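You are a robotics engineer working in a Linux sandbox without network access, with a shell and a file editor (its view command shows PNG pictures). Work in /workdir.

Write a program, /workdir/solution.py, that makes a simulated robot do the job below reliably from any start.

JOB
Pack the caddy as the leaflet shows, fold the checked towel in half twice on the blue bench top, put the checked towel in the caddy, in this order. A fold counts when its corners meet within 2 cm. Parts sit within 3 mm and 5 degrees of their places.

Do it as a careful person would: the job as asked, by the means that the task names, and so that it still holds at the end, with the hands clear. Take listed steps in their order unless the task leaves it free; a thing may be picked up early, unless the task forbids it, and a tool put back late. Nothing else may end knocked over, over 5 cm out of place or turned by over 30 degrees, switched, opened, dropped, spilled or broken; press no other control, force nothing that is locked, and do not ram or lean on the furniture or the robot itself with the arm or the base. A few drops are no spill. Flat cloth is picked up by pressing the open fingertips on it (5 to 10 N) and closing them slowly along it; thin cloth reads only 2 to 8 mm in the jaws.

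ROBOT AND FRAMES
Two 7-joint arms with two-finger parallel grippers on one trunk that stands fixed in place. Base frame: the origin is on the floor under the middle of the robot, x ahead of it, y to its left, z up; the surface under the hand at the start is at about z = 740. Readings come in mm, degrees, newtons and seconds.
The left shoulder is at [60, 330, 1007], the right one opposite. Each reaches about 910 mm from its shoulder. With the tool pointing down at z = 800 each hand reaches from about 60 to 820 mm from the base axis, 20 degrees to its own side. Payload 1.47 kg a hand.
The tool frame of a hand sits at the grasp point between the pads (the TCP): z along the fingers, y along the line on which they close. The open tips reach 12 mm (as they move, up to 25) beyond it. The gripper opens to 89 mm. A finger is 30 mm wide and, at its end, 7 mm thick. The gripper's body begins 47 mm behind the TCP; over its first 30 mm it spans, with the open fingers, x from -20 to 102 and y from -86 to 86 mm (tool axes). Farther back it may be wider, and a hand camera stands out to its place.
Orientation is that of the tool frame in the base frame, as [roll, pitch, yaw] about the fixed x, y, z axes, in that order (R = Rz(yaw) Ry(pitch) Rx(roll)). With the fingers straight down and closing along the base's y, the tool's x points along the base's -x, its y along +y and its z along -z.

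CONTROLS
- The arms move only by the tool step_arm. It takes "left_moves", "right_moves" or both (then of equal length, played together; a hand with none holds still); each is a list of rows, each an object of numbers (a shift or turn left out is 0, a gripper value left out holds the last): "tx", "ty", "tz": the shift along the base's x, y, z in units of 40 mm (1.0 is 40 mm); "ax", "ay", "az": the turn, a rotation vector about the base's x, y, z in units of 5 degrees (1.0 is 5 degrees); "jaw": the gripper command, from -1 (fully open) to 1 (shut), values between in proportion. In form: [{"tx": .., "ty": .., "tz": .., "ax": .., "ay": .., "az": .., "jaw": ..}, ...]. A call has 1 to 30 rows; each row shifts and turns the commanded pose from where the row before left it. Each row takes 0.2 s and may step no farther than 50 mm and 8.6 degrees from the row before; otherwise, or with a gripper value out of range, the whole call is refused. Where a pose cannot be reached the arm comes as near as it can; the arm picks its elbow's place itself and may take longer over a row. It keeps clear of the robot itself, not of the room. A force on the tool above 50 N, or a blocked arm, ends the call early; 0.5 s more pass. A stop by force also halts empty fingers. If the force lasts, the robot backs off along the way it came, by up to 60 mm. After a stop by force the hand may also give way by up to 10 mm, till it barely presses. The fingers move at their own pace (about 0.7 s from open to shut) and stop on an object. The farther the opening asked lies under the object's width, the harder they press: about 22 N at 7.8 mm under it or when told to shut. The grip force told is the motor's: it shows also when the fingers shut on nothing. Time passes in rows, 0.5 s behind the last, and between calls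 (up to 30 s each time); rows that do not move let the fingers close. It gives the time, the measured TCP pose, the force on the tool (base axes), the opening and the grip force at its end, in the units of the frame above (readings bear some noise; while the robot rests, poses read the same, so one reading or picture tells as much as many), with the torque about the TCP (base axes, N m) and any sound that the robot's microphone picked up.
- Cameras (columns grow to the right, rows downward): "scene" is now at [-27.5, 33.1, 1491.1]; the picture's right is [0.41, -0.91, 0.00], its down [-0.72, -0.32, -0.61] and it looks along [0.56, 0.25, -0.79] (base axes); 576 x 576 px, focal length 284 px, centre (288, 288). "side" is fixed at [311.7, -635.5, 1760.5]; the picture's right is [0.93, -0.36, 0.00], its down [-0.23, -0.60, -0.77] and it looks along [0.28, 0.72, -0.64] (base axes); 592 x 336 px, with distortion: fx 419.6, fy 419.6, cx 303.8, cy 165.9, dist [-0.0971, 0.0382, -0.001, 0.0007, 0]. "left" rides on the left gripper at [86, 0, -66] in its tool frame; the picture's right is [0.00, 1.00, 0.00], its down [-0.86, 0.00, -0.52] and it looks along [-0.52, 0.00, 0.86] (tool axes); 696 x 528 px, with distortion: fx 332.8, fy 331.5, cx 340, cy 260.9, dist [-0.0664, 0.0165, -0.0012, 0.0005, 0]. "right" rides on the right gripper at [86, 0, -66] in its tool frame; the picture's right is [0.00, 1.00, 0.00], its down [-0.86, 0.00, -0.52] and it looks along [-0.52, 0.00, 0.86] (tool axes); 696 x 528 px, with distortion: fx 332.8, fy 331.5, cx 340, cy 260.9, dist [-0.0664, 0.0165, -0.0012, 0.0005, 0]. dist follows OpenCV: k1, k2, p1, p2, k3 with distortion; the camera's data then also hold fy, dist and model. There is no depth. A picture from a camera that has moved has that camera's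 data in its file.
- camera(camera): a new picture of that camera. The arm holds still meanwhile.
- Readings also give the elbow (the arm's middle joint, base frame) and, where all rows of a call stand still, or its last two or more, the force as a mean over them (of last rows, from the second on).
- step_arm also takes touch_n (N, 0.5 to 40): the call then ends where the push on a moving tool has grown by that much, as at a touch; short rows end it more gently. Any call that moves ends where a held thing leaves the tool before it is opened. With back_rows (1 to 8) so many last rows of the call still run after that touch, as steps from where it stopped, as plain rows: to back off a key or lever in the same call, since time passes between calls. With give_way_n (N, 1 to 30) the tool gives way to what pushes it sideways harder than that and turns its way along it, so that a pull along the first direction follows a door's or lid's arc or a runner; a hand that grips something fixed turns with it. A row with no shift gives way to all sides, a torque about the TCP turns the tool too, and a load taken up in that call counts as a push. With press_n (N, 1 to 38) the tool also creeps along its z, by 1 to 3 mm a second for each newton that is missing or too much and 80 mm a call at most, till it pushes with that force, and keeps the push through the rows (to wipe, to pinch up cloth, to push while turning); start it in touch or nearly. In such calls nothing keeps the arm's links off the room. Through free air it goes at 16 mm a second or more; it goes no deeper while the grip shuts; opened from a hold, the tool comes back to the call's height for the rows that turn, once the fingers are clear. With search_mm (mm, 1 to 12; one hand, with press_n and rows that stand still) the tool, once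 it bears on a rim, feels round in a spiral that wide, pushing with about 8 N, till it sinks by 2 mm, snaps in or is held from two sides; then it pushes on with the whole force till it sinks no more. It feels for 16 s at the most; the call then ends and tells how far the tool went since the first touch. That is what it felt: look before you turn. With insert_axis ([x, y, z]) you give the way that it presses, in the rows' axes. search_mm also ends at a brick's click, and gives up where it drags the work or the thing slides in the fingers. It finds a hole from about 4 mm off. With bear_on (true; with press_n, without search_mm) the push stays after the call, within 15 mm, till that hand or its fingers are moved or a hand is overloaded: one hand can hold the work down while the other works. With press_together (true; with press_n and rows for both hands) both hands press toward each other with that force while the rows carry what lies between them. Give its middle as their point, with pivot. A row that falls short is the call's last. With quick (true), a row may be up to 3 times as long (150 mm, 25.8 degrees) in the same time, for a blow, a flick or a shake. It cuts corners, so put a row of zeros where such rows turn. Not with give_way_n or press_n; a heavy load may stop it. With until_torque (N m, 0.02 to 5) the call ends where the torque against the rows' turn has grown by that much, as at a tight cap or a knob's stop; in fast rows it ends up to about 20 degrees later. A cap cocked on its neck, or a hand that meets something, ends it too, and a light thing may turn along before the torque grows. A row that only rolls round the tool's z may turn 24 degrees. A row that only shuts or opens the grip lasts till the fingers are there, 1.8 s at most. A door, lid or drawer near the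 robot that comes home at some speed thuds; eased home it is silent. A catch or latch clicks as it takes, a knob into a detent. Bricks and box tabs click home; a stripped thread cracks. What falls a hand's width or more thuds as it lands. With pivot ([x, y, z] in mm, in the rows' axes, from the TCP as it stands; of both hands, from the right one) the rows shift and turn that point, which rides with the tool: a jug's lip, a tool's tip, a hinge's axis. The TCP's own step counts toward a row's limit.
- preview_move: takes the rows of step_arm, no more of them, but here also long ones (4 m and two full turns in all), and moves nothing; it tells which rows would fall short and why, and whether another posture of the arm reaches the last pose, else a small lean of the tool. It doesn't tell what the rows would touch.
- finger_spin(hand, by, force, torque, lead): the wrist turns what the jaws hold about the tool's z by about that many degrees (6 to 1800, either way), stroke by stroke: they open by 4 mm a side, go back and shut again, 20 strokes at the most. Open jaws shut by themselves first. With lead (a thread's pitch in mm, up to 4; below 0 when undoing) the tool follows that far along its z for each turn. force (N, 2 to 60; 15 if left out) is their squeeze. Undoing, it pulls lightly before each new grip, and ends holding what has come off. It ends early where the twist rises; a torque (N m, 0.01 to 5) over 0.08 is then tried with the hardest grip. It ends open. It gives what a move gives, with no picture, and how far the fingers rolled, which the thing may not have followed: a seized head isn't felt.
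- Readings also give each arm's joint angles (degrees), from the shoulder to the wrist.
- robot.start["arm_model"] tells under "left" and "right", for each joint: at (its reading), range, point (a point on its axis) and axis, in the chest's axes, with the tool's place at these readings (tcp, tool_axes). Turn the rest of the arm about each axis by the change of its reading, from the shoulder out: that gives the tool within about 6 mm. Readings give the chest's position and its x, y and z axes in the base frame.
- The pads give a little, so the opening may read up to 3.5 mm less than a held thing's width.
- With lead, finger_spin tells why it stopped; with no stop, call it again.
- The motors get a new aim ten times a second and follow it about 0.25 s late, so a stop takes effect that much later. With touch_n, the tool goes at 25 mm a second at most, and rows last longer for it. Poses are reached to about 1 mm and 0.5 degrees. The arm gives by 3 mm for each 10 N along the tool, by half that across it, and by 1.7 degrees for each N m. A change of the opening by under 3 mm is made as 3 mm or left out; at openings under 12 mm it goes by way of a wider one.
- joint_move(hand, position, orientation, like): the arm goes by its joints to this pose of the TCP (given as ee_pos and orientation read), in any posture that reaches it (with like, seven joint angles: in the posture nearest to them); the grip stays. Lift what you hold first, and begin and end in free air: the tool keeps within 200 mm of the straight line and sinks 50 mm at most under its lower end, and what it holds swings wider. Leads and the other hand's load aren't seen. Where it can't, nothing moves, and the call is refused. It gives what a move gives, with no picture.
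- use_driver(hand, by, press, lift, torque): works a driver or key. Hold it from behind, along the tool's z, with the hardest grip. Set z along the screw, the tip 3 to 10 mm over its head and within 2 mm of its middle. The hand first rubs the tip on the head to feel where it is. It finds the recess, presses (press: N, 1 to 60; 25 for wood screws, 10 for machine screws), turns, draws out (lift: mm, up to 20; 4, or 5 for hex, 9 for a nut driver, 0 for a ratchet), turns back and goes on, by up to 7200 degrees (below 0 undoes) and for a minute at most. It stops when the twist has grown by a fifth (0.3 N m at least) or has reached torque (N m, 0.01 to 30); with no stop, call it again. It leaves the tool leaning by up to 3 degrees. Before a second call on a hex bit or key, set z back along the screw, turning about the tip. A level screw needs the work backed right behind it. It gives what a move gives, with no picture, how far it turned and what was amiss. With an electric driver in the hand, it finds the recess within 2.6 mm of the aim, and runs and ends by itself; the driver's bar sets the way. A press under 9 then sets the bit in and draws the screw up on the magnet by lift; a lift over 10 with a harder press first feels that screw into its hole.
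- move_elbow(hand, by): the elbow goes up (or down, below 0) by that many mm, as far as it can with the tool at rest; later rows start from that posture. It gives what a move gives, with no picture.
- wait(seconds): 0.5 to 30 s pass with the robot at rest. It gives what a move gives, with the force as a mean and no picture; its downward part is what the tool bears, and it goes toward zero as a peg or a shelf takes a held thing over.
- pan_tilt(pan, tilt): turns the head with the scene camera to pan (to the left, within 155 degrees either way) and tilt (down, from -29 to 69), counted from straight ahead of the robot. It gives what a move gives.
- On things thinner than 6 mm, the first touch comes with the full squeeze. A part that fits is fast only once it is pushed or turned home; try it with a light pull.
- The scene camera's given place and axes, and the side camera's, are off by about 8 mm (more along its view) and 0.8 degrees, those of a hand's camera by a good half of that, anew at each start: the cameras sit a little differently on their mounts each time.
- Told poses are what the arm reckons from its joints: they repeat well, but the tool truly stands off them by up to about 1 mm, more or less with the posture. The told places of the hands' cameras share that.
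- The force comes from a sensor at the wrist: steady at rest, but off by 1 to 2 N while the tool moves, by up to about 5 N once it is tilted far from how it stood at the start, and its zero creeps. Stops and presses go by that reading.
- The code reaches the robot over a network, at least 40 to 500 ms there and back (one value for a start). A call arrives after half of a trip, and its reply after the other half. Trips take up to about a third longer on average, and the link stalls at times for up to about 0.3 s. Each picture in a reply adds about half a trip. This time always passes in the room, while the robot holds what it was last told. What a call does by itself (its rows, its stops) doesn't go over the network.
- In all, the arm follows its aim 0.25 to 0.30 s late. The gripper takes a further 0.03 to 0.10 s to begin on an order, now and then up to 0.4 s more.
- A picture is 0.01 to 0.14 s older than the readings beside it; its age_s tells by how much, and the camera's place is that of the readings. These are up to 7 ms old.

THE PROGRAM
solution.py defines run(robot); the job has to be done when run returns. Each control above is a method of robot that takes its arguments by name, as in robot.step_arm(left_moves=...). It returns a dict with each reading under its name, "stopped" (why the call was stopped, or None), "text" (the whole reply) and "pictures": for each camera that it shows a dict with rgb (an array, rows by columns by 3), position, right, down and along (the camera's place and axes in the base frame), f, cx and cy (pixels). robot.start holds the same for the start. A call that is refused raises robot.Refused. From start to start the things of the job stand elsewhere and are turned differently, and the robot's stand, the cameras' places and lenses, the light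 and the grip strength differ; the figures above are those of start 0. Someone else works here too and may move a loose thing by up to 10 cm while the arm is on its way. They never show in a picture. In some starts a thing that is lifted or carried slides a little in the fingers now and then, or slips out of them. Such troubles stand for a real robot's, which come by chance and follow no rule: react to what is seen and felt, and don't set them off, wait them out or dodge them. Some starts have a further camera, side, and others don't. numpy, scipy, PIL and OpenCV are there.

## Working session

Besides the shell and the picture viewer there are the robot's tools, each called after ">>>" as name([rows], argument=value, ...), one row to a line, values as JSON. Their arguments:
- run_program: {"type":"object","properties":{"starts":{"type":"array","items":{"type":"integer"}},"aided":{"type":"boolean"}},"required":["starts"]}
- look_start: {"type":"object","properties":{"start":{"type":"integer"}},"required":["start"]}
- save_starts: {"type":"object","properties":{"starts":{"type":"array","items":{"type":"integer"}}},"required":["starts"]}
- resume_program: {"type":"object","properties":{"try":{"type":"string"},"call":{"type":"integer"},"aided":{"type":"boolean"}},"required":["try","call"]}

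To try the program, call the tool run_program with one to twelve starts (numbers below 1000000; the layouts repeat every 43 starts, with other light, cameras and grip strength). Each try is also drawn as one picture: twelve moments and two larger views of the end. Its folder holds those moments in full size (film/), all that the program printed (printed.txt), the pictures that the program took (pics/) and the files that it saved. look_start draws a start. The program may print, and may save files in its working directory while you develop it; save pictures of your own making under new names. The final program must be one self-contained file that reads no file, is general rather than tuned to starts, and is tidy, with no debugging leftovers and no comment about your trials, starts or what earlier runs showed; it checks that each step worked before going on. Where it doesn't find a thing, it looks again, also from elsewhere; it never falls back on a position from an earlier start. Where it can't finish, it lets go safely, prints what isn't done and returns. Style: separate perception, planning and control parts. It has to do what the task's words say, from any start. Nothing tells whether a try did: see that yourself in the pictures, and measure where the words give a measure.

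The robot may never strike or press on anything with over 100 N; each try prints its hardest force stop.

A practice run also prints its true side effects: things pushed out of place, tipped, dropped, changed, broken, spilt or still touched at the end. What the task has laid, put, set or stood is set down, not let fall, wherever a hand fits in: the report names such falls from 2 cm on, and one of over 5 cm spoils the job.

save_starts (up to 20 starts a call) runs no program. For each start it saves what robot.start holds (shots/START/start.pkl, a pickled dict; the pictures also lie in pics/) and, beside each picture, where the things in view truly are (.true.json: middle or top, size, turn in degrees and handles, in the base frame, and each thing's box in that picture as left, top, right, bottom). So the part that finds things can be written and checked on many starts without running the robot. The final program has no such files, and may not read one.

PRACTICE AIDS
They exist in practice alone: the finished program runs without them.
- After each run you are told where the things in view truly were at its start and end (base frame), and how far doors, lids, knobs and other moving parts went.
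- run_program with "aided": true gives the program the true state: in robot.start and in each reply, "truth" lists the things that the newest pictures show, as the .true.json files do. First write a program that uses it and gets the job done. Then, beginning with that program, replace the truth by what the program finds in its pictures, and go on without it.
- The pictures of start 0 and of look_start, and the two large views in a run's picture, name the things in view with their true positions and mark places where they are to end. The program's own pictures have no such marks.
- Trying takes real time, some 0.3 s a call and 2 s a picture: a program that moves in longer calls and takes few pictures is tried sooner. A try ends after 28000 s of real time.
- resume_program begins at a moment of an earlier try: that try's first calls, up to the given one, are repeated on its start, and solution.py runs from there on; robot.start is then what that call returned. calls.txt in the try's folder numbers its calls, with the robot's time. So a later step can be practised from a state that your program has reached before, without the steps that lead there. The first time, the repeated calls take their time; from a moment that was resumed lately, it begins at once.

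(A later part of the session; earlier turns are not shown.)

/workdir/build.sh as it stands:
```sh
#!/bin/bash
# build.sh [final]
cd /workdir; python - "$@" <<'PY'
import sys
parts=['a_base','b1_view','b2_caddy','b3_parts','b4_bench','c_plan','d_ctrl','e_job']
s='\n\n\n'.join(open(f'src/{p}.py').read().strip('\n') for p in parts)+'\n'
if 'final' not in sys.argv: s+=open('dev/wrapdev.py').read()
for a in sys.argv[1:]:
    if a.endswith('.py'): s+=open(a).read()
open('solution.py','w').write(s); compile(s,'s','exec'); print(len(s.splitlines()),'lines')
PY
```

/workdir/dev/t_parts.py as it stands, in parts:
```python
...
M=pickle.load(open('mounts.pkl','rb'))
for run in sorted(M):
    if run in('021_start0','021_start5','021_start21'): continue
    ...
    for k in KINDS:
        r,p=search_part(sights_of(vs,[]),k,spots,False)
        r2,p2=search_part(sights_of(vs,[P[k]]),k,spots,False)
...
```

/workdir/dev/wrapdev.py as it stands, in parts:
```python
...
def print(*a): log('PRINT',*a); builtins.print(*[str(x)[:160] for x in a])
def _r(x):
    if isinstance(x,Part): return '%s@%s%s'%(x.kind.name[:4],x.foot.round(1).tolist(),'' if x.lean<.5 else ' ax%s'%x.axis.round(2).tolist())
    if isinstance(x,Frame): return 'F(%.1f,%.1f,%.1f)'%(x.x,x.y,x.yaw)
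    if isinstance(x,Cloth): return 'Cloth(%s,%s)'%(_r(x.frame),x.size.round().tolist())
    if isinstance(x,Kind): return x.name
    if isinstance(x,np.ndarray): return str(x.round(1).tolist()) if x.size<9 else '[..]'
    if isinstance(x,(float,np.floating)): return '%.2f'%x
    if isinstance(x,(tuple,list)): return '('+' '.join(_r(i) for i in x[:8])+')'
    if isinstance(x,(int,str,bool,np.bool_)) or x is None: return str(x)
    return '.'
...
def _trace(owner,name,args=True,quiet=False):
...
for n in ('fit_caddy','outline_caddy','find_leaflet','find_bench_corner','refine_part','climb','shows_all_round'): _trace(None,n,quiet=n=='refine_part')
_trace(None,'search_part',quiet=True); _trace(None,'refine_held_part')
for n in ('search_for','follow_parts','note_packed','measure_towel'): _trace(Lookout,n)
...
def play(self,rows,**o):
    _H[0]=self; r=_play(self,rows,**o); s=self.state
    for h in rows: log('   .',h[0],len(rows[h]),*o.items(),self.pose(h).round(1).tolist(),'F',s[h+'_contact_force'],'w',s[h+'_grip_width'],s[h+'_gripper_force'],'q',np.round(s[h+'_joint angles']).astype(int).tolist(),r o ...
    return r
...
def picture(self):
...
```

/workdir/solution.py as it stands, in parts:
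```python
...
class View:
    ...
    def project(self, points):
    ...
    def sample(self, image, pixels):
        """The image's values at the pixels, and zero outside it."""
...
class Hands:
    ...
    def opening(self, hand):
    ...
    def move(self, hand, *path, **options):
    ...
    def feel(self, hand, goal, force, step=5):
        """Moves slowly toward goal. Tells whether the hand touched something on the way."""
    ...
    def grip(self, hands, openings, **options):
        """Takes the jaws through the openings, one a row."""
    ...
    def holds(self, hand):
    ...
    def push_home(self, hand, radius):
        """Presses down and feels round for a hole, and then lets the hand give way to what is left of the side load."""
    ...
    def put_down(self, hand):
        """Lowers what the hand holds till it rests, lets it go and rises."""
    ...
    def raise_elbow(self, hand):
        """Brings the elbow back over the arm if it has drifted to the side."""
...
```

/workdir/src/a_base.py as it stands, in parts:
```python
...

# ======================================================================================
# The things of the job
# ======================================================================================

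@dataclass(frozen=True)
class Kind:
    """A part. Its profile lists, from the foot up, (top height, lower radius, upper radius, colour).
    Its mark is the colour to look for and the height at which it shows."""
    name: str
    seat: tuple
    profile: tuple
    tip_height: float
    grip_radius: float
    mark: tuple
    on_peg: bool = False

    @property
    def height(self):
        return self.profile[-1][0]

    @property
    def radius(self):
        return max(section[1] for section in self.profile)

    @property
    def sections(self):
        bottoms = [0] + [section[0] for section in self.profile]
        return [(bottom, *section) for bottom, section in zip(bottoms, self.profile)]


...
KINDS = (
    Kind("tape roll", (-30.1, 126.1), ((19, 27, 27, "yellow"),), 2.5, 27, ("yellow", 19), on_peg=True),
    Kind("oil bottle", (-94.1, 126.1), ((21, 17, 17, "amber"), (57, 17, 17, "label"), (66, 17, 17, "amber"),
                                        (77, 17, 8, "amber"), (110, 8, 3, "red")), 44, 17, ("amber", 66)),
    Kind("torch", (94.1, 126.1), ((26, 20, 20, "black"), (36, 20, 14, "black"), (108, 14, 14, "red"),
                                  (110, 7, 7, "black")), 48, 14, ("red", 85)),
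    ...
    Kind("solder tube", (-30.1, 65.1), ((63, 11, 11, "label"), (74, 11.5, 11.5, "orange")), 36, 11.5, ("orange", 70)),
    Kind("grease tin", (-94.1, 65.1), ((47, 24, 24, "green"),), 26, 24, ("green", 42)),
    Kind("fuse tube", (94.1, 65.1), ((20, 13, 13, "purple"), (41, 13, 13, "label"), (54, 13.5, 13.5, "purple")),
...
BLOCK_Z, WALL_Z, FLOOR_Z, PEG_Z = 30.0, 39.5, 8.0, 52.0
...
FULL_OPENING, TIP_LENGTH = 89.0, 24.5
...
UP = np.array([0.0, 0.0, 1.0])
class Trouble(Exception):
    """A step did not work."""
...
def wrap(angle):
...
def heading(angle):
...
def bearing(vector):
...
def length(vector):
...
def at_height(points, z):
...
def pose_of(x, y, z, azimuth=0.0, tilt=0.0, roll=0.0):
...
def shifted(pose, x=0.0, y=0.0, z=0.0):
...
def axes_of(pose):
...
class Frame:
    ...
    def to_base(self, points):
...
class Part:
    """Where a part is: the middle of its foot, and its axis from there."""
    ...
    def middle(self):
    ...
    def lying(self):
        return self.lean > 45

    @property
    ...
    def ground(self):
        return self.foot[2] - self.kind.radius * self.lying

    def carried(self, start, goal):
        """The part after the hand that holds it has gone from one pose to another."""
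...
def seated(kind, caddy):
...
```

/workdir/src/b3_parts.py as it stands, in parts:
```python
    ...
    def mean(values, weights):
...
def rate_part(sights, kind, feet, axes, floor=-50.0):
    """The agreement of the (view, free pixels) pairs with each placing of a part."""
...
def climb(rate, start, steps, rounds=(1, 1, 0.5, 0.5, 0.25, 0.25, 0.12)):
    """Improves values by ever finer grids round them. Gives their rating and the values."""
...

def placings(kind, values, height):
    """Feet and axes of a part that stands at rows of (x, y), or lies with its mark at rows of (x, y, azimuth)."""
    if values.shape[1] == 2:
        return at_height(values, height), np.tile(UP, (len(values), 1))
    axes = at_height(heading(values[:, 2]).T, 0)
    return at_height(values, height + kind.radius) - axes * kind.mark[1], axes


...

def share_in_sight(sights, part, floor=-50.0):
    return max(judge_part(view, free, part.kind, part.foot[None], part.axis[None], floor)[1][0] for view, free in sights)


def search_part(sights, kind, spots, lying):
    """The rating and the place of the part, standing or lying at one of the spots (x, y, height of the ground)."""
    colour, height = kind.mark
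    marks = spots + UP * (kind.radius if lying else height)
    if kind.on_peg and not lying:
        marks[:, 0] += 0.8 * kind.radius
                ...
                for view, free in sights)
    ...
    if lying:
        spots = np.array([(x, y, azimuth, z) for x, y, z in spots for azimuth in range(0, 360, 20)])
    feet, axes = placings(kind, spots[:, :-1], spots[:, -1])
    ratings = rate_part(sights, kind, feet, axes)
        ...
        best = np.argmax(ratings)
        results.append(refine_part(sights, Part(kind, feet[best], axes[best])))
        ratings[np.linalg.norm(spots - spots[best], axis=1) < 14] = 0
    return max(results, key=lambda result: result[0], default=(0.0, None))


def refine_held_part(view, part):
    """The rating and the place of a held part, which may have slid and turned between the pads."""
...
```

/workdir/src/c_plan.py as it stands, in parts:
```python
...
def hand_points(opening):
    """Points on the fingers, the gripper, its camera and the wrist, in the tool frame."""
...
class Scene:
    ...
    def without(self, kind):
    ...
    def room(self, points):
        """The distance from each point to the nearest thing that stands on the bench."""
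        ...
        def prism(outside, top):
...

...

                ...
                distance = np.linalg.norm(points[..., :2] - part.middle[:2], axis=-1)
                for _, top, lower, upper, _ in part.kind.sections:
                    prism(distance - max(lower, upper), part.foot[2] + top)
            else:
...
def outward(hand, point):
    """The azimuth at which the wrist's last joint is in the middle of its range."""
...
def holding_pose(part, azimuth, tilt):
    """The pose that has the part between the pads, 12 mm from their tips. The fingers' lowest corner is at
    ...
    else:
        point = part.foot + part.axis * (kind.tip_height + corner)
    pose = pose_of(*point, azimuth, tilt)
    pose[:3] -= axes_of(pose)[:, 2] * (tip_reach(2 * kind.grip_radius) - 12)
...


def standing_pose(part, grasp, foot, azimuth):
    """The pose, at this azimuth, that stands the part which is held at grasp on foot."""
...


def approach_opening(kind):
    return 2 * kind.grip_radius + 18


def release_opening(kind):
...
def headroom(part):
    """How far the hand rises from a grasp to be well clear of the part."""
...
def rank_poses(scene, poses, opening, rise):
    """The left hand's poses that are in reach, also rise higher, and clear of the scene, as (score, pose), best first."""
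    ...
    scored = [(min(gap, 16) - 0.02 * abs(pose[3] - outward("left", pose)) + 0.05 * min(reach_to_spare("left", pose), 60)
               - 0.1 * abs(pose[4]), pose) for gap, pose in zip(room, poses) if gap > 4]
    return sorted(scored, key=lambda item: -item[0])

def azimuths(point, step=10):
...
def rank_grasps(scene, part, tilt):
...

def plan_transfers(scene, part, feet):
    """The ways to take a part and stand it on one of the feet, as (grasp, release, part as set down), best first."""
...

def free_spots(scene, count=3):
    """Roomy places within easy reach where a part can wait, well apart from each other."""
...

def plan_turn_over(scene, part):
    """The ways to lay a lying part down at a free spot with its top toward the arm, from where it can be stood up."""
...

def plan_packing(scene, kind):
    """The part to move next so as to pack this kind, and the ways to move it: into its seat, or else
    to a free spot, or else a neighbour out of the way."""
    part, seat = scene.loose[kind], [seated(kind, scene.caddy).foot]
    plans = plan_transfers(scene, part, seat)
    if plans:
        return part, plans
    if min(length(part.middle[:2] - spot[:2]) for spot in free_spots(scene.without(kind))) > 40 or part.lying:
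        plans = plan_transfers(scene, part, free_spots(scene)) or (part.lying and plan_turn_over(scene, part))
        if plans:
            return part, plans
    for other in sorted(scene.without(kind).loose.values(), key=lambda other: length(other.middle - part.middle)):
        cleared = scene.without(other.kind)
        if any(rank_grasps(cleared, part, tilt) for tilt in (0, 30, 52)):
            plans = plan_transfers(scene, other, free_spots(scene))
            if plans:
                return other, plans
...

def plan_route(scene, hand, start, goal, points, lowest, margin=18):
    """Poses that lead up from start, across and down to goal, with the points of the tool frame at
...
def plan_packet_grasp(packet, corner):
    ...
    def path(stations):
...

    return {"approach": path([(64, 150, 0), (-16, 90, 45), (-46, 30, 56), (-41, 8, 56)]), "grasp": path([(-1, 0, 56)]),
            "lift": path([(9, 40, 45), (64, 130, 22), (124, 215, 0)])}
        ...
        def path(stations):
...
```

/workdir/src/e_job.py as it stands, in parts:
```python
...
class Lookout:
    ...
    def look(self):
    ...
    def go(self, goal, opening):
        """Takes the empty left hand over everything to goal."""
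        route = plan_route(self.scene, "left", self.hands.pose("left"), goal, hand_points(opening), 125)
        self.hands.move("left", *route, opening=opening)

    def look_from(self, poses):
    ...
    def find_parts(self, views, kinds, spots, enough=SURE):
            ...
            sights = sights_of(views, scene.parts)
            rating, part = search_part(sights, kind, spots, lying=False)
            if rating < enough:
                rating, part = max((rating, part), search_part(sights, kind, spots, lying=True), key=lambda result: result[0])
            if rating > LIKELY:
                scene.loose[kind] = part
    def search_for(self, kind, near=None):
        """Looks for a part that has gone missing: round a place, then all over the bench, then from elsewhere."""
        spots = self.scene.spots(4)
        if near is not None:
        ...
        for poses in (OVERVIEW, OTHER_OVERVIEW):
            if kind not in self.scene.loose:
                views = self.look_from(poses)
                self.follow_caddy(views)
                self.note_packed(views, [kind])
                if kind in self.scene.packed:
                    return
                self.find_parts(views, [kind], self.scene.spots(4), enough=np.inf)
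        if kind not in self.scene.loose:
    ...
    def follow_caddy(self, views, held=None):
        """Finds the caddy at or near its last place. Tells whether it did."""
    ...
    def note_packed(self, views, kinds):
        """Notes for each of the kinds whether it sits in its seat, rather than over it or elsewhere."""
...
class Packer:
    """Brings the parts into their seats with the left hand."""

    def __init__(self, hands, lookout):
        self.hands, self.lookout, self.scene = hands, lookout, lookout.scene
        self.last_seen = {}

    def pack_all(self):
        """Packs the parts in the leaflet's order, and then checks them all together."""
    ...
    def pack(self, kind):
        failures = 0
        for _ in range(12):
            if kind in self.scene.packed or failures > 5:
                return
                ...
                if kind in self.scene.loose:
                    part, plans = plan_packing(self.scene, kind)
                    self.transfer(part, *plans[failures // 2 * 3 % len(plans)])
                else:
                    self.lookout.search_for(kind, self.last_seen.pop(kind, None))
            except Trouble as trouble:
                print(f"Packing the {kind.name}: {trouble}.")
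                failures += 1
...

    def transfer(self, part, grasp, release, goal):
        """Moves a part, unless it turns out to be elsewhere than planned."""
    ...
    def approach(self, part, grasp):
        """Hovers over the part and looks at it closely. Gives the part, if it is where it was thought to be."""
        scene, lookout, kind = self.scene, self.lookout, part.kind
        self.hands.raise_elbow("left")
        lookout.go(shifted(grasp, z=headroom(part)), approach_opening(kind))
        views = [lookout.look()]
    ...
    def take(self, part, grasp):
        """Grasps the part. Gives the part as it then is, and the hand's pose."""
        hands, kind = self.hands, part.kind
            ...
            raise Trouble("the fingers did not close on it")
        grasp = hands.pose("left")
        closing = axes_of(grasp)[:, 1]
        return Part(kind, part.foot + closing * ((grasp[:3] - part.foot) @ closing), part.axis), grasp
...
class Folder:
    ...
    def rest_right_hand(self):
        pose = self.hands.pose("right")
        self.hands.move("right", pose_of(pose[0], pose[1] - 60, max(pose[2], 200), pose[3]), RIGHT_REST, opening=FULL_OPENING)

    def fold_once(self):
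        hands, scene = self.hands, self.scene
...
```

```bash
cd /workdir; python - <<'EOF'
def edit(f,*pairs):
    s=open(f).read()
    for a,b in pairs:
        if isinstance(a,tuple): i=s.index(a[0]); j=s.index(a[1],i) if a[1] else len(s); s=s[:i]+b+s[j:]
        else: assert a in s,a; s=s.replace(a,b)
    open(f,'w').write(s)
open('dev/ed.py','w').write('''def edit(f,*pairs):
    f='/workdir/'+f; s=open(f).read()
    for a,b in pairs:
        if isinstance(a,tuple): i=s.index(a[0]); j=s.index(a[1],i) if a[1] else len(s); s=s[:i]+b+s[j:]
        else: assert a in s,a; s=s.replace(a,b)
    open(f,'w').write(s)
''')
edit('src/a_base.py',
 ("        return self.lean > 45\n","        return 45 < self.lean < 135\n"),
 ("        return self.foot[2] - self.kind.radius * self.lying\n","        return self.middle[2] - (self.kind.radius if self.lying else self.kind.height / 2)\n"),
 ('((47, 24, 24, "green"),), 26, 24, ("green", 42)','((1, 23, 23, "white"), (47, 24, 24, "green")), 26, 24, ("green", 24)'),
 ('''    @property
    def sections(self):''','''    @property
    def stands_on_head(self):
        return self.profile[-1][2] > 0.8 * self.radius and self.profile != self.profile[:1]

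    @property
    def sections(self):'''))
edit('src/b3_parts.py',
 (('def placings','def share_in_sight'),'''def placings(kind, values, ground, stance):
    """Feet and axes of a part that stands (stance 1) or is upside down (-1) at rows of (x, y),
    or lies (0) with its mark at rows of (x, y, azimuth)."""
    if stance:
        return at_height(values, ground + kind.height * (stance < 0)), np.tile(UP * stance, (len(values), 1))
    axes = at_height(heading(values[:, 2]).T, 0)
    return at_height(values, ground + kind.radius) - axes * kind.mark[1], axes


def refine_part(sights, part, floor=-50.0):
    """The rating and the better place of a part that rests at its present height."""
    kind, stance = part.kind, round(part.axis[2])
    guess = part.foot[:2] if stance else [*(part.foot + part.axis * kind.mark[1])[:2], bearing(part.axis)]
    rating, values = climb(lambda rows: rate_part(sights, kind, *placings(kind, rows, part.ground, stance), floor),
                           np.array(guess), (2, 2, 5)[:len(guess)])
    feet, axes = placings(kind, values[None], part.ground, stance)
    return rating, Part(kind, feet[0], axes[0])


'''),
 (('def search_part','    feet, axes = placings(kind, spots'),'''def search_part(sights, kind, spots, stance):
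    """The rating and the place of the part in this stance at one of the spots (x, y, height of the ground)."""
    colour, height = kind.mark
    marks = spots + UP * (kind.radius, height, kind.height - height)[stance]
    near_marks = marks[:, None] + 0.8 * kind.grip_radius * at_height(heading(np.arange(0, 360, 90)).T, 0)
    votes = 0
    for view, free in sights:
        likeness = cv2.dilate(view.likeness(colour), np.ones((5, 5))) * free
        votes += np.column_stack([view.sample(likeness, view.project(near_marks)).mean(1), view.sample(free, view.project(marks))])
    shares = votes[:, 0] / (votes[:, 1] + 0.2)
    best = np.argsort(-shares)[:2500 if stance else 300]
    spots = spots[best[shares[best] > 0.15]]
    if not len(spots):
        return 0.0, None
    if not stance:
        spots = np.array([(x, y, azimuth, z) for x, y, z in spots for azimuth in range(0, 360, 20)])
'''),
 ("placings(kind, spots[:, :-1], spots[:, -1])","placings(kind, spots[:, :-1], spots[:, -1], stance)"),
 ("        results.append(refine_part(sights, Part(kind, feet[best], axes[best])))\n        ratings[np.linalg.norm(spots - spots[best], axis=1) < 14] = 0\n",
  "        results.append(refine_part(sights, Part(kind, feet[best], axes[best])))\n        ratings[(np.linalg.norm(feet - feet[best], axis=1) < 14) & (axes @ axes[best] > 0.8)] = 0\n"))
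edit('src/c_plan.py',
 ('''                for _, top, lower, upper, _ in part.kind.sections:
                    prism(distance - max(lower, upper), part.foot[2] + top)''','''                for bottom, top, lower, upper, _ in part.kind.sections:
                    prism(distance - max(lower, upper), part.foot[2] + max(bottom * part.axis[2], top * part.axis[2]))'''),
 ("        point = part.foot + part.axis * (kind.tip_height + corner)\n","        point = at_height(part.middle, part.ground + kind.tip_height + corner)\n"),
 (('def standing_pose','def approach_opening'),'''def resting_pose(part, grasp, spot, azimuth, lean=0):
    """The pose, at this azimuth, that rests the part which is held at grasp on a spot, leaning toward the azimuth:
    by 0 it stands, by 90 either way it lies and by 180 it is upside down."""
    in_hand = part.axis @ axes_of(grasp)
    pose = pose_of(0, 0, 0, azimuth, wrap(np.degrees(np.arctan2(in_hand[0], -in_hand[2])) - lean))
    turned = part.carried(grasp, pose)
    pose[:3] = spot - at_height(turned.middle, turned.ground)
    return pose


'''),
 (('def plan_transfers','def free_spots'),'''@dataclass(frozen=True)
class Transfer:
    """A way to move a part: it is grasped, and rested on a spot as resting_pose has it."""
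    score: float
    part: Part
    grasp: np.ndarray
    spot: np.ndarray
    azimuth: float
    lean: float


def plan_transfers(scene, part, spots, leans=(0,)):
    """The ways to rest a part on one of the spots, best first. One that is laid down points along the arm."""
    plans = []
    for tilt, lean in product((0, 15, 30, 42, 52, 60, 68, -15, -25), leans):
        for (score, grasp), spot in product(rank_grasps(scene, part, tilt)[:2], spots):
            choices = outward("left", spot) + np.arange(-30, 31, 15) if abs(lean) == 90 else azimuths(spot)
            if -45 < resting_pose(part, grasp, spot, 0, lean)[4] < 80:
                poses = [resting_pose(part, grasp, spot, azimuth, lean) for azimuth in choices]
                plans += [Transfer(score + more, part, grasp, spot, release[3], lean) for more, release
                          in rank_poses(scene.without(part.kind), poses, release_opening(part.kind), 110)[:2]]
    return sorted(plans, key=lambda plan: -plan.score)


'''),
 (('def plan_turn_over','def plan_route'),'''def plan_packing(scene, kind):
    """The ways to make the next move toward packing a kind: its part into its seat; or else to a free spot,
    as near to upright as can be; or else a neighbour out of its way."""
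    part = scene.loose[kind]
    plans = plan_transfers(scene, part, [seated(kind, scene.caddy).foot])
    for leans in ((0,), (90, -90), (180,)):
        plans = plans or plan_transfers(scene, part, free_spots(scene), leans)
    for other in sorted(scene.without(kind).loose.values(), key=lambda other: length(other.middle - part.middle)):
        if not plans and any(rank_grasps(scene.without(other.kind), part, tilt) for tilt in (0, 30, 52)):
            plans = plan_transfers(scene, other, free_spots(scene), (0, 90, -90, 180) if other.lean > 45 else (0,))
    if not plans:
        raise Trouble(f"there is no way to move the {kind.name}")
    return plans


'''),
 ("               - 0.1 * abs(pose[4]), pose)","               - max(0.1 * pose[4], -0.4 * pose[4]), pose)"),
 ('''path([(64, 150, 0), (-16, 90, 45), (-46, 30, 56), (-41, 8, 56)]), "grasp": path([(-1, 0, 56)]),''','''path([(64, 150, 0), (0, 90, 36), (-16, 50, 45), (-16, 3, 48)]), "grasp": path([(-1, 0, 54)]),'''))
edit('src/e_job.py',
 ('''        """Takes the empty left hand over everything to goal."""
''','''        """Takes the empty left hand over everything to goal."""
        if self.hands.pose("left")[2] > 110:
            self.hands.raise_elbow("left")
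'''),
 ('''            rating, part = search_part(sights, kind, spots, lying=False)
            if rating < enough:
                rating, part = max((rating, part), search_part(sights, kind, spots, lying=True), key=lambda result: result[0])
''','''            rating, part = search_part(sights, kind, spots, 1)
            if rating < enough:
                for stance, doubt in [(0, 0.0)] + [(-1, 0.08)] * kind.stands_on_head:
                    other_rating, other = search_part(sights, kind, spots, stance)
                    if other_rating - doubt > rating:
                        rating, part = other_rating, other
'''),
 ('''                    part, plans = plan_packing(self.scene, kind)
                    self.transfer(part, *plans[failures // 2 * 3 % len(plans)])
''','''                    plans = plan_packing(self.scene, kind)
                    self.transfer(plans[failures // 2 * 3 % len(plans)])
'''),
 (('    def transfer','    def approach'),'''    def transfer(self, plan):
        """Moves a part, unless it turns out to be elsewhere than planned."""
        hands, lookout, kind = self.hands, self.lookout, plan.part.kind
        into_seat = length(plan.spot - seated(kind, self.scene.caddy).foot) < 1
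        part = self.approach(plan.part, plan.grasp)
        if part is None:
            return
        self.take(part, holding_pose(part, *plan.grasp[3:5]))
        try:
            self.seat(plan.azimuth) if into_seat else self.set_down(plan)
        finally:
            part = self.part.carried(self.grasp, hands.pose("left"))
            self.last_seen[kind] = part.middle
        hands.grip(["left"], [release_opening(kind)] * 3)
        hands.move("left", shifted(hands.pose("left"), z=headroom(part) + 10), step=20)
        views = [lookout.look()]
        if into_seat and lookout.follow_caddy(views):
            lookout.note_packed(views, [kind])

'''),
 ("        self.hands.raise_elbow(\"left\")\n        lookout.go","        lookout.go"),
 ("        self.last_seen = {}\n","        self.last_seen = {}\n        self.part = self.grasp = None\n"),
 ('"""Brings the parts into their seats with the left hand."""','"""Brings the parts into their seats with the left hand. The held part is as it was with the hand at grasp."""'),
 ('"""Grasps the part. Gives the part as it then is, and the hand\'s pose."""','"""Goes down round the part and grasps it, which centres it between the pads."""'),
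 (('''        grasp = hands.pose("left")
        closing''','''# ======================================================================================
# The job: the towel'''),'''        self.grasp = hands.pose("left")
        closing = axes_of(self.grasp)[:, 1]
        self.part = Part(kind, part.foot + closing * ((self.grasp[:3] - part.foot) @ closing), part.axis)

    def carry(self, goal):
        """Takes the held part to the pose goal, low but with room for it to slide down in the fingers."""
        hands, part = self.hands, self.part
        body = np.concatenate([part.points, part.points - UP * 12])
        points = np.concatenate([hand_points(hands.opening("left")), (body - self.grasp[:3]) @ axes_of(self.grasp)])
        hands.move("left", *plan_route(self.scene, "left", hands.pose("left"), goal, points, 18), step=30)
        if not hands.holds("left"):
            raise Trouble("it slipped out")

    def inspect(self):
        """Looks how the held part sits in the fingers. Gives the picture."""
        view = self.lookout.look()
        self.part, self.grasp = refine_held_part(view, self.part.carried(self.grasp, view.pose))[1], view.pose
        return view

    def seat(self, azimuth):
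        """Brings the held part over its seat and pushes it home."""
        hands, scene, kind = self.hands, self.scene, self.part.kind
        depth = BLOCK_Z - FLOOR_Z

        def seated_pose(azimuth):
            return resting_pose(self.part, self.grasp, seated(kind, scene.caddy).foot, azimuth)

        for radius in (6, 6, 8, 10):
            self.carry(shifted(seated_pose(azimuth), z=depth + 35))
            before, view = scene.caddy.to_base(kind.seat), self.inspect()
            if not self.lookout.follow_caddy([view], self.part):
                raise Trouble("the caddy is not where it was")
            if length(scene.caddy.to_base(kind.seat) - before) > 12:
                ranked = rank_poses(scene, map(seated_pose, azimuths(before)), release_opening(kind), 110)
                azimuth = ranked[0][1][3] if ranked else azimuth
                continue
            home = seated_pose(azimuth)
            hands.move("left", shifted(home, z=depth + 25), step=15)
            hands.feel("left", shifted(home, z=-8), 3, step=3)
            if hands.pose("left")[2] > home[2] + 2:
                hands.push_home("left", radius)
            if not hands.holds("left"):
                raise Trouble("it slipped out")
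            if hands.pose("left")[2] < home[2] + 7:
                return
        raise Trouble("it does not go into its seat")

    def set_down(self, plan):
        """Brings the held part to a free spot and lowers it till it rests."""
        def over_spot(height):
            return shifted(resting_pose(self.part, self.grasp, plan.spot, plan.azimuth, plan.lean), z=height)

        self.carry(over_spot(40))
        self.inspect()
        self.hands.move("left", over_spot(25), step=15)
        self.hands.feel("left", over_spot(-10), 3, step=3)


'''),
 ("        for _ in range(12):\n            if kind in self.scene.packed or failures > 5:","        for _ in range(16):\n            if kind in self.scene.packed or failures > 5:"),
 ('''                else:
                    self.lookout.search_for(kind, self.last_seen.pop(kind, None))
''','''                elif not self.lookout.search_for(kind, self.last_seen.pop(kind, None)):
                    print(f"The {kind.name} is nowhere to be seen.")
                    return
'''),
 ('then from elsewhere."""','then from elsewhere.\n        Tells whether it was found."""'),
 ('''                if kind in self.scene.packed:
                    return
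                self.find''','''                if kind in self.scene.packed:
                    return True
                self.find'''),
 ('''        if kind not in self.scene.loose:
            raise Trouble(f"the {kind.name} is nowhere to be seen")
''','''        return kind in self.scene.loose
'''),
 ("RIGHT_REST, opening=FULL_OPENING)\n","RIGHT_REST, opening=FULL_OPENING)\n        self.hands.raise_elbow(\"right\")\n"))
edit('dev/wrapdev.py',("    if isinstance(x,Kind)","    if isinstance(x,Transfer): return _r((x.part,x.grasp,x.spot,x.azimuth,x.lean))\n    if isinstance(x,Kind)"),(".tolist(),r or '')",".tolist(),'E',np.round(s[h+'_elbow']).astype(int).tolist(),(r or '')[:90])"),
 ("_trace(None,'search_part'","_trace(Hands,'raise_elbow') if 0 else 0\n_trace(None,'search_part'"))
EOF
cat > dev/knock.py <<'EOF'
_pack_all=Packer.pack_all
def pack_all(self):
    H=self.hands; rng=np.random.default_rng(int(self.scene.caddy.x*10))
    for i in rng.permutation(8)[:4]:
        k=KINDS[i]
        try:
            plan=plan_transfers(self.scene,self.scene.loose[k],free_spots(self.scene))[0]
            p=self.approach(plan.part,plan.grasp); self.take(p,holding_pose(p,*plan.grasp[3:5]))
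            spot=plan.spot if rng.random()<.5 else at_height(p.foot*.7+plan.spot*.3,0)
            if self.scene.room(at_height(spot,15))<75: spot=plan.spot
            g=resting_pose(self.part,self.grasp,spot,outward('left',spot)+rng.uniform(-90,90)*(spot is plan.spot)); self.carry(shifted(g,z=30))
            g=shifted(g,z=28); g[4]+=48 if g[4]<20 else -48; g[2]+=10*(g[4]<0); H.move('left',g); H.grip(['left'],[89]*3); H.put_down('left'); self.last_seen[k]=spot
            self.lookout.search_for(k,spot); t=[t for t in LOG[-1]['truth'] if k.name.split()[-1 if k.name=='wire reel' else 0] in t['name'] and 'run' not in t['name']]
            f=self.scene.loose.get(k); builtins.print('knocked',k.name[:5],t and t[0]['tilt'],f and round(f.lean),t and f and (f.middle+[0,0,835]-t[0]['centre']).round().astype(int))
        except Exception as e: builtins.print('knock',k.name,repr(e)[:80]); H.put_down('left')
    _pack_all(self); raise Trouble('end of test')
Packer.pack_all=pack_all
EOF
./build.sh; cd /tmp; python -c "exec(open('/workdir/solution.py').read())"; cd /workdir/dev; sed -i "s/search_part(sights_of(vs,\[\]),k,spots,False)/search_part(sights_of(vs,[]),k,spots,1)/; s/k,spots,False)/k,spots,1)/" t_parts.py; sed -i 's/for run in sorted(M):/for run in sorted(M)[:9]:/' t_parts.py; python t_parts.py
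```

```text
1737 lines
021_start2 [0.96 1.05 1.13] 1.16/2.6/0.35 0.76/3.0/0.33 0.99/1.8/0.28 1.04/3.1/0.59 0.91/4.5/0.46 0.83/2.1/0.15 0.88/5.2/0.46 0.90/1.6/0.31 4.4
021_start30 [0.88 0.93 0.97] 1.22/0.9/0.39 0.89/0.8/0.32 1.08/0.6/0.30 1.18/0.5/0.63 0.93/1.3/0.41 0.96/0.9/0.21 0.99/0.2/0.26 1.00/1.4/0.21 3.9
021_start8 [0.66 0.66 0.67] 0.77/2.4/0.28 0.85/2.9/0.39 1.08/3.0/0.29 1.09/2.6/0.70 0.73/2.5/0.36 0.95/2.8/0.18 0.95/2.5/0.30 1.04/3.0/0.13 4.5
022_start11 [0.91 0.92 0.95] 1.00/0.9/0.35 0.83/0.6/0.31 1.05/1.1/0.28 1.11/1.1/0.36 0.86/0.8/0.42 0.93/0.5/0.20 0.87/1.0/0.34 0.99/0.5/0.28 4.0
022_start19 [0.95 0.99 0.99] 1.19/0.8/0.34 0.90/0.8/0.33 1.11/1.5/0.30 1.07/0.9/0.49 0.83/0.6/0.39 0.91/2.1/0.16 0.88/0.5/0.28 0.96/2.6/0.31 4.4
022_start25 [1.1  1.13 1.18] 1.23/1.9/0.32 0.86/1.9/0.35 1.00/0.9/0.28 1.16/1.7/0.65 0.95/1.4/0.41 0.96/1.5/0.23 0.92/1.7/0.27 1.01/1.7/0.28 3.8
```

```bash
cd /workdir; wc -l src/*; ./build.sh dev/knock.py
```

```text
  244 src/a_base.py
  153 src/b1_view.py
   76 src/b2_caddy.py
  180 src/b3_parts.py
   72 src/b4_bench.py
  331 src/c_plan.py
  119 src/d_ctrl.py
  502 src/e_job.py
 1677 total
1754 lines
```

>>> run_program(starts=[6,7,10,12], aided=true)

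```text
start 6: the program ran to its end; ended at 521 s after 218 calls; force stops 0; side effects: none; picture: runs/024_start6/film.png
truly, at the start (base frame, mm): wooden caddy middle [363.0, 689.0, 861.0], turned 19.0 degrees; oil bottle middle [598.0, 207.0, 890.0], turned 48.0 degrees; tape roll middle [560.0, 348.0, 844.0], turned -83.0 degrees; round capacitor middle [641.0, 102.0, 869.0], turned -91.0 degrees; pocket torch middle [676.0, 254.0, 890.0], turned 59.0 degrees; grease tin middle [572.0, 437.0, 858.0], turned -120.0 degrees; solder tube middle [582.0, 125.0, 872.0], turned -63.0 degrees; copper wire reel middle [668.0, 376.0, 860.0], turned 80.0 degrees; fuse tube middle [499.0, -10.0, 862.0], turned 126.0 degrees; checked towel middle [361.0, 245.0, 836.0], its own corners [[221.0, 67.0, 836.0], [500.0, 68.0, 836.0], [494.0, 422.0, 836.0], [224.0, 424.0, 836.0]], 99% lying open; blue bench top top [585.0, 445.0, 835.0], turned -90.0 degrees; caddy top [383.0, 635.0, 843.0], turned 19.0 degrees
truly, at the end (base frame, mm): wooden caddy middle [362.0, 685.0, 861.0], turned 20.0 degrees; oil bottle middle [230.0, 772.0, 898.0], turned -100.0 degrees; tape roll middle [291.0, 794.0, 874.0], turned 24.0 degrees; round capacitor middle [350.0, 815.0, 877.0], turned -9.0 degrees; pocket torch middle [408.0, 836.0, 898.0], turned 122.0 degrees; grease tin middle [253.0, 714.0, 866.0], turned -36.0 degrees; solder tube middle [311.0, 736.0, 880.0], turned 57.0 degrees; copper wire reel middle [369.0, 758.0, 868.0], turned -178.0 degrees; fuse tube middle [427.0, 778.0, 870.0], turned 111.0 degrees; checked towel middle [361.0, 245.0, 836.0], its own corners [[221.0, 67.0, 836.0], [500.0, 68.0, 836.0], [494.0, 422.0, 836.0], [224.0, 424.0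, 836.0]], 99% lying open; blue bench top top [585.0, 445.0, 835.0], turned -90.0 degrees; caddy top [382.0, 631.0, 843.0], turned 20.0 degrees; dustpan middle [-40.0, 760.0, 832.0], turned 90.0 degrees; open fan base middle [540.0, -440.0, 775.0], turned -90.0 degrees
knocked greas 0 0 [-1 -1  0]
knocked fuse  89 90 [-1  0  1]
knocked tape  0 0 [0 0 0]
knocked oil b 90 90 [ 1 -1  0]
Packing the oil bottle: stopped in row 5 (left hand): the held thing left the tool; the commanded pose is now the measured one.
Packing the wire reel: the caddy is not where it was.
Giving up: end of test.
Not done: the first fold, the second fold, putting the towel in the caddy.

start 7: the program ran to its end; ended at 1001 s after 555 calls; force stops 0; side effects: cd towel is still touched; picture: runs/024_start7/film.png
truly, at the start (base frame, mm): wooden caddy middle [384.0, 682.0, 861.0], turned 72.0 degrees; oil bottle middle [629.0, 453.0, 890.0], turned 165.0 degrees; tape roll middle [638.0, 110.0, 844.0], turned 176.0 degrees; round capacitor middle [580.0, 183.0, 869.0], turned 38.0 degrees; pocket torch middle [550.0, 437.0, 890.0], turned -97.0 degrees; grease tin middle [614.0, 363.0, 858.0], turned -43.0 degrees; solder tube middle [527.0, 46.0, 872.0], turned 68.0 degrees; copper wire reel middle [700.0, 382.0, 860.0], turned -7.0 degrees; fuse tube middle [718.0, 281.0, 862.0], turned -109.0 degrees; checked towel middle [364.0, 260.0, 836.0], its own corners [[223.0, 82.0, 836.0], [502.0, 83.0, 836.0], [497.0, 437.0, 836.0], [227.0, 439.0, 836.0]], 100% lying open; blue bench top top [585.0, 445.0, 835.0], turned -90.0 degrees; caddy top [439.0, 664.0, 843.0], turned 72.0 degrees
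truly, at the end (base frame, mm): wooden caddy middle [285.0, 39.0, 861.0], turned -51.0 degrees; oil bottle middle [323.0, 192.0, 898.0], turned 73.0 degrees; tape roll middle [364.0, 142.0, 874.0], turned 131.0 degrees; round capacitor middle [403.0, 93.0, 877.0], turned -37.0 degrees; pocket torch middle [442.0, 45.0, 898.0], turned 2.0 degrees; grease tin middle [276.0, 153.0, 866.0], turned -106.0 degrees; solder tube middle [316.0, 103.0, 880.0], turned -81.0 degrees; copper wire reel middle [334.0, 729.0, 860.0], turned 175.0 degrees; fuse tube middle [417.0, 485.0, 848.0], turned 117.0 degrees; checked towel middle [157.0, 37.0, 679.0], its own corners [[170.0, -98.0, 547.0], [80.0, -103.0, 741.0], [86.0, 111.0, 741.0], [218.0, 118.0, 557.0]], 25% lying open; blue bench top top [585.0, 445.0, 835.0], turned -90.0 degrees; caddy top [240.0, 2.0, 843.0], turned -51.0 degrees; dustpan middle [-40.0, 760.0, 832.0], turned 90.0 degrees; open fan base middle [540.0, -440.0, 775.0], turned -90.0 degrees
knocked fuse  89 90 [-1  1  0]
knocked torch 94 90 [0 2 4]
knocked solde 90 90 [1 1 0]
knocked tape  0 0 [0 1 0]
Packing the oil bottle: the fingers did not close on it.
Packing the oil bottle: the fingers did not close on it.
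Packing the oil bottle: the fingers did not close on it.
Packing the oil bottle: the fingers did not close on it.
Packing the oil bottle: the fingers did not close on it.
Packing the oil bottle: the fingers did not close on it.
Packing the solder tube: stopped in row 5 (left hand): the held thing left the tool; the commanded pose is now the measured one.
Packing the solder tube: the caddy is not where it was.
Packing the grease tin: the caddy is not where it was.
Packing the grease tin: the fingers did not close on it.
Packing the grease tin: the fingers did not close on it.
Packing the grease tin: the fingers did not close on it.
Packing the grease tin: the fingers did not close on it.
Packing the grease tin: the fingers did not close on it.
Packing the fuse tube: the left hand did not get to its pose.
Packing the fuse tube: the fingers met something on their way down.
Packing the fuse tube: the fingers met something on their way down.
Packing the fuse tube: the fingers met something on their way down.
Packing the fuse tube: stopped in row 22 (left hand): the held thing left the tool; the commanded pose is now the measured one.
Packing the fuse tube: there is no way to move the fuse tube.
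Packing the wire reel: the caddy is not where it was.
EXC TypeError("can't multiply sequence by non-int of type 'numpy.bool'") ['pack_all', 'g', 'note_packed']

start 10: the program ran to its end; ended at 725 s after 360 calls; force stops 0; side effects: none; picture: runs/024_start10/film.png
truly, at the start (base frame, mm): wooden caddy middle [483.0, 602.0, 861.0], turned 179.0 degrees; oil bottle middle [437.0, -22.0, 890.0], turned -116.0 degrees; tape roll middle [706.0, 426.0, 844.0], turned 104.0 degrees; round capacitor middle [549.0, -27.0, 869.0], turned -139.0 degrees; pocket torch middle [637.0, 183.0, 890.0], turned 150.0 degrees; grease tin middle [644.0, 265.0, 858.0], turned -47.0 degrees; solder tube middle [777.0, 78.0, 872.0], turned -89.0 degrees; copper wire reel middle [748.0, 154.0, 860.0], turned 137.0 degrees; fuse tube middle [515.0, -101.0, 862.0], turned 37.0 degrees; checked towel middle [402.0, 189.0, 836.0], its own corners [[266.0, 7.0, 836.0], [545.0, 16.0, 836.0], [529.0, 370.0, 836.0], [260.0, 364.0, 836.0]], 98% lying open; blue bench top top [635.0, 395.0, 835.0], turned -90.0 degrees; caddy top [485.0, 660.0, 843.0], turned 179.0 degrees
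truly, at the end (base frame, mm): wooden caddy middle [317.0, 15.0, 861.0], turned -174.0 degrees; oil bottle middle [424.0, -99.0, 898.0], turned -54.0 degrees; tape roll middle [361.0, -106.0, 874.0], turned -156.0 degrees; round capacitor middle [299.0, -113.0, 877.0], turned 174.0 degrees; pocket torch middle [237.0, -120.0, 898.0], turned -157.0 degrees; grease tin middle [575.0, 532.0, 858.0], turned -29.0 degrees; solder tube middle [300.0, -64.0, 872.0], turned -150.0 degrees; copper wire reel middle [580.0, 22.0, 857.0], turned 92.0 degrees; fuse tube middle [387.0, 539.0, 862.0], turned 53.0 degrees; checked towel middle [285.0, -175.0, 681.0], its own corners [[216.0, -189.0, 532.0], [410.0, -166.0, 547.0], [397.0, -137.0, 737.0], [194.0, -174.0, 660.0]], 18% lying open; blue bench top top [635.0, 395.0, 835.0], turned -90.0 degrees; caddy top [310.0, 73.0, 843.0], turned -174.0 degrees
knocked solde 90 90 [-1  2  0]
knocked capac 90 90 [-1 -1  0]
knocked wire  90 90 [-1  0  0]
knocked greas 0 0 [ 1 -2  0]
Packing the solder tube: stopped in row 4 (left hand): the held thing left the tool; the commanded pose is now the measured one.
Packing the solder tube: the left hand did not get to its pose.
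Packing the solder tube: the left hand did not get to its pose.
Packing the solder tube: the left hand did not get to its pose.
Packing the solder tube: the left hand did not get to its pose.
Packing the solder tube: the left hand did not get to its pose.
Packing the grease tin: the caddy is not where it was.
Packing the grease tin: the fingers did not close on it.
Packing the grease tin: the fingers did not close on it.
Packing the grease tin: the fingers did not close on it.
Packing the grease tin: the fingers did not close on it.
Packing the grease tin: the fingers did not close on it.
Packing the fuse tube: the left hand did not get to its pose.
Packing the fuse tube: the left hand did not get to its pose.
Packing the fuse tube: the left hand did not get to its pose.
Packing the fuse tube: the left hand did not get to its pose.
Packing the fuse tube: the caddy is not where it was.
Packing the fuse tube: the fingers did not close on it.
Packing the wire reel: there is no free way for the hand.
Packing the wire reel: there is no free way for the hand.
Packing the wire reel: there is no free way for the hand.
Packing the wire reel: there is no free way for the hand.
Packing the wire reel: there is no free way for the hand.
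Packing the wire reel: there is no free way for the hand.
EXC TypeError("can't multiply sequence by non-int of type 'numpy.bool'") ['pack_all', 'g', 'note_packed']

start 12: the program ran to its end; ended at 72 s after 41 calls; force stops 0; side effects: none; picture: runs/024_start12/film.png
truly, at the start (base frame, mm): wooden caddy middle [389.0, 554.0, 861.0], turned 81.0 degrees; oil bottle middle [710.0, -25.0, 890.0], turned 55.0 degrees; tape roll middle [595.0, 52.0, 844.0], turned -159.0 degrees; round capacitor middle [584.0, 162.0, 869.0], turned 164.0 degrees; pocket torch middle [648.0, 172.0, 890.0], turned 26.0 degrees; grease tin middle [554.0, 346.0, 858.0], turned 124.0 degrees; solder tube middle [522.0, -49.0, 872.0], turned -20.0 degrees; copper wire reel middle [437.0, -97.0, 860.0], turned 85.0 degrees; fuse tube middle [682.0, 34.0, 862.0], turned -60.0 degrees; checked towel middle [361.0, 195.0, 836.0], its own corners [[221.0, 16.0, 836.0], [500.0, 18.0, 836.0], [494.0, 372.0, 836.0], [224.0, 373.0, 836.0]], 99% lying open; blue bench top top [585.0, 395.0, 835.0], turned -90.0 degrees; caddy top [446.0, 545.0, 843.0], turned 81.0 degrees
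truly, at the end (base frame, mm): wooden caddy middle [389.0, 554.0, 861.0], turned 81.0 degrees; oil bottle middle [710.0, -25.0, 890.0], turned 55.0 degrees; tape roll middle [595.0, 52.0, 844.0], turned -159.0 degrees; round capacitor middle [584.0, 162.0, 869.0], turned 164.0 degrees; pocket torch middle [648.0, 172.0, 890.0], turned 26.0 degrees; grease tin middle [554.0, 346.0, 858.0], turned 124.0 degrees; solder tube middle [522.0, -49.0, 872.0], turned -20.0 degrees; copper wire reel middle [437.0, -97.0, 860.0], turned 85.0 degrees; fuse tube middle [682.0, 34.0, 862.0], turned -60.0 degrees; checked towel middle [361.0, 195.0, 836.0], its own corners [[221.0, 16.0, 836.0], [500.0, 18.0, 836.0], [494.0, 372.0, 836.0], [224.0, 373.0, 836.0]], 99% lying open; blue bench top top [585.0, 395.0, 835.0], turned -90.0 degrees; caddy top [446.0, 545.0, 843.0], turned 81.0 degrees; open fan base middle [540.0, -490.0, 775.0], turned -90.0 degrees; dustpan middle [-40.0, 710.0, 832.0], turned 90.0 degrees
Looking again: the camera could not be brought into place.
Looking again: the camera could not be brought into place.
Looking again: the camera could not be brought into place.
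Giving up: the bench and the caddy were not found.
Not done: packing the tape roll, packing the oil bottle, packing the torch, packing the capacitor, packing the solder tube, packing the grease tin, packing the
```

```bash
cd /workdir/runs; grep -n "fit_caddy\|PRINT" 024_start7/log.txt | cut -c1-110 | sed -n 9,36p; echo; grep -n "fit_caddy\|PRINT" 024_start10/log.txt | cut -c1-110 | sed -n 16,32p; head -24 024_start12/log.txt | cut -c1-150 | tail -12
```

```text
111: 127.4    fit_caddy (F(383.4,682.0,72.3) 0.00 [] 0.00)
113: 127.4    fit_caddy (F(254.4,553.0,27.3) 0.00 [] 0.00)
137: 152.9    fit_caddy (F(383.4,682.0,72.3) 0.00 [] 0.00)
139: 152.9    fit_caddy (F(1404.4,1121.5,32.5) 0.00 [] 0.00)
163: 170.1    fit_caddy (F(383.0,681.9,72.4) -1.26 [] 0.75)
169: 178.0    fit_caddy (F(383.0,681.7,72.4) -1.00 [] 0.76)
196: 195.1    fit_caddy (F(382.5,682.3,72.4) -1.18 [] 0.57)
198: 195.1    fit_caddy (F(382.5,682.2,72.4) -1.22 [] 0.61)
204: 203.9    fit_caddy (F(382.8,682.3,72.4) -1.28 [] 0.50)
206: 203.9    fit_caddy (F(382.6,682.8,72.8) -0.41 [] 0.48)
212: 209.9    fit_caddy (F(382.5,682.1,72.4) -1.30 [] 0.60)
214: 209.9    fit_caddy (F(382.5,682.1,72.4) -1.24 [] 0.60)
240: 223.3    fit_caddy (F(383.0,681.9,72.4) -1.09 [] 0.65)
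255: 234.9 PRINT Packing the oil bottle: the fingers did not close on it.
264: 245.3    fit_caddy (F(382.3,682.2,72.5) -0.64 [] 0.57)
266: 245.3    fit_caddy (F(382.3,682.2,72.5) -0.65 [] 0.57)
281: 257.0 PRINT Packing the oil bottle: the fingers did not close on it.
290: 267.3    fit_caddy (F(382.5,682.3,72.4) -1.08 [] 0.63)
304: 278.9 PRINT Packing the oil bottle: the fingers did not close on it.
313: 289.8    fit_caddy (F(382.3,682.0,72.5) -0.93 [] 0.56)
315: 289.8    fit_caddy (F(382.2,682.0,72.5) -0.87 [] 0.57)
329: 301.6 PRINT Packing the oil bottle: the fingers did not close on it.
338: 312.6    fit_caddy (F(382.4,682.2,72.4) -1.03 [] 0.62)
352: 324.3 PRINT Packing the oil bottle: the fingers did not close on it.
361: 335.3    fit_caddy (F(382.5,682.2,72.4) -1.12 [] 0.59)
363: 335.3    fit_caddy (F(382.4,682.2,72.4) -1.09 [] 0.61)
377: 347.0 PRINT Packing the oil bottle: the fingers did not close on it.
403: 370.1    fit_caddy (F(382.6,680.4,72.0) 0.12 [] 0.86)

222: 229.7    fit_caddy (F(483.4,600.8,178.6) -0.27 [] 0.86)
230: 258.4    fit_caddy (F(482.6,599.6,178.7) -0.37 [] 0.78)
255: 273.1    fit_caddy (F(480.8,601.3,179.2) -0.70 [] 0.75)
263: 292.8    fit_caddy (F(478.4,600.9,178.9) -0.92 [] 0.59)
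265: 292.8    fit_caddy (F(478.3,600.8,178.9) -0.84 [] 0.62)
282: 308.6 PRINT Packing the solder tube: stopped in row 4 (left hand): the held thing left the tool; the comm
290: 317.2    fit_caddy (F(478.3,600.8,178.9) 0.00 [] 0.00)
292: 317.2    fit_caddy (F(370.0,481.0,187.0) 0.00 [] 0.07)
318: 333.9    fit_caddy (F(479.9,599.8,178.4) 0.83 [] 0.51)
320: 333.9    fit_caddy (F(479.5,599.5,178.8) 0.69 [] 0.64)
326: 343.5    fit_caddy (F(481.9,597.4,178.5) -5.03 [] 0.47)
328: 343.5    fit_caddy (F(481.9,597.4,178.5) -5.00 [] 0.54)
334: 354.1    fit_caddy (F(481.5,599.3,178.4) -0.24 [] 0.60)
336: 354.1    fit_caddy (F(481.5,599.4,178.4) -0.23 [] 0.60)
371: 385.4    fit_caddy (F(479.5,599.5,178.8) 0.00 [] 0.00)
373: 385.4    fit_caddy (F(360.8,463.1,134.7) 0.01 [] 0.13)
398: 403.1    fit_caddy (F(479.5,600.8,178.9) 0.72 [] 0.62)
  23.7    outline_caddy (0.69 F(390.0,549.0,81.0))
  23.7    fit_caddy (F(387.1,553.4,80.1) -8.22 [0.0, 0.0, -0.0, 0.3, -0.4, 0.0] 0.98)
  23.7    fit_caddy (F(263.6,568.6,260.7) 39.52 [-0.0, -0.0, 0.0, -13.6, -9.6, 0.0] 0.30)
  28.9    . l 19 [300.2, 567.2, 178.0, 140.5, -0.0, 0.2] F [-0.2, 0.1, 0.0] w 88.8 0.0 q [-41, -27, -3, 135, -1, 72, 97] E [-8, 274, 1291] 
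  28.9 PIC 4 calibrate
  28.9 PRINT Looking again: the camera could not be brought into place.
  35.1    . l 27 [420.1, 58.8, 259.3, -70.5, 19.9, 0.1] F [-0.3, 0.5, -0.2] w 88.8 0.0 q [34, -18, -3, 120, 13, 63, -43] E [27, 355, 1302] 
  35.1 PIC 5 survey
  37.4    . l 7 [599.2, 59.7, 239.1, -19.5, 41.8, -0.6] F [-0.2, -0.3, 0.4] w 88.8 0.1 q [22, -2, 5, 120, -12, 21, 17] E [99, 309, 1301] 
  37.4 PIC 6 survey
  39.6    . l 7 [599.7, 300.3, 330.3, 9.8, 42.3, 0.0] F [0.2, 0.0, 0.3] w 88.8 0.2 q [8, -16, -2, 119, -19, 37, 27] E [32, 336, 1303] 
  39.6 PIC 7 survey
```

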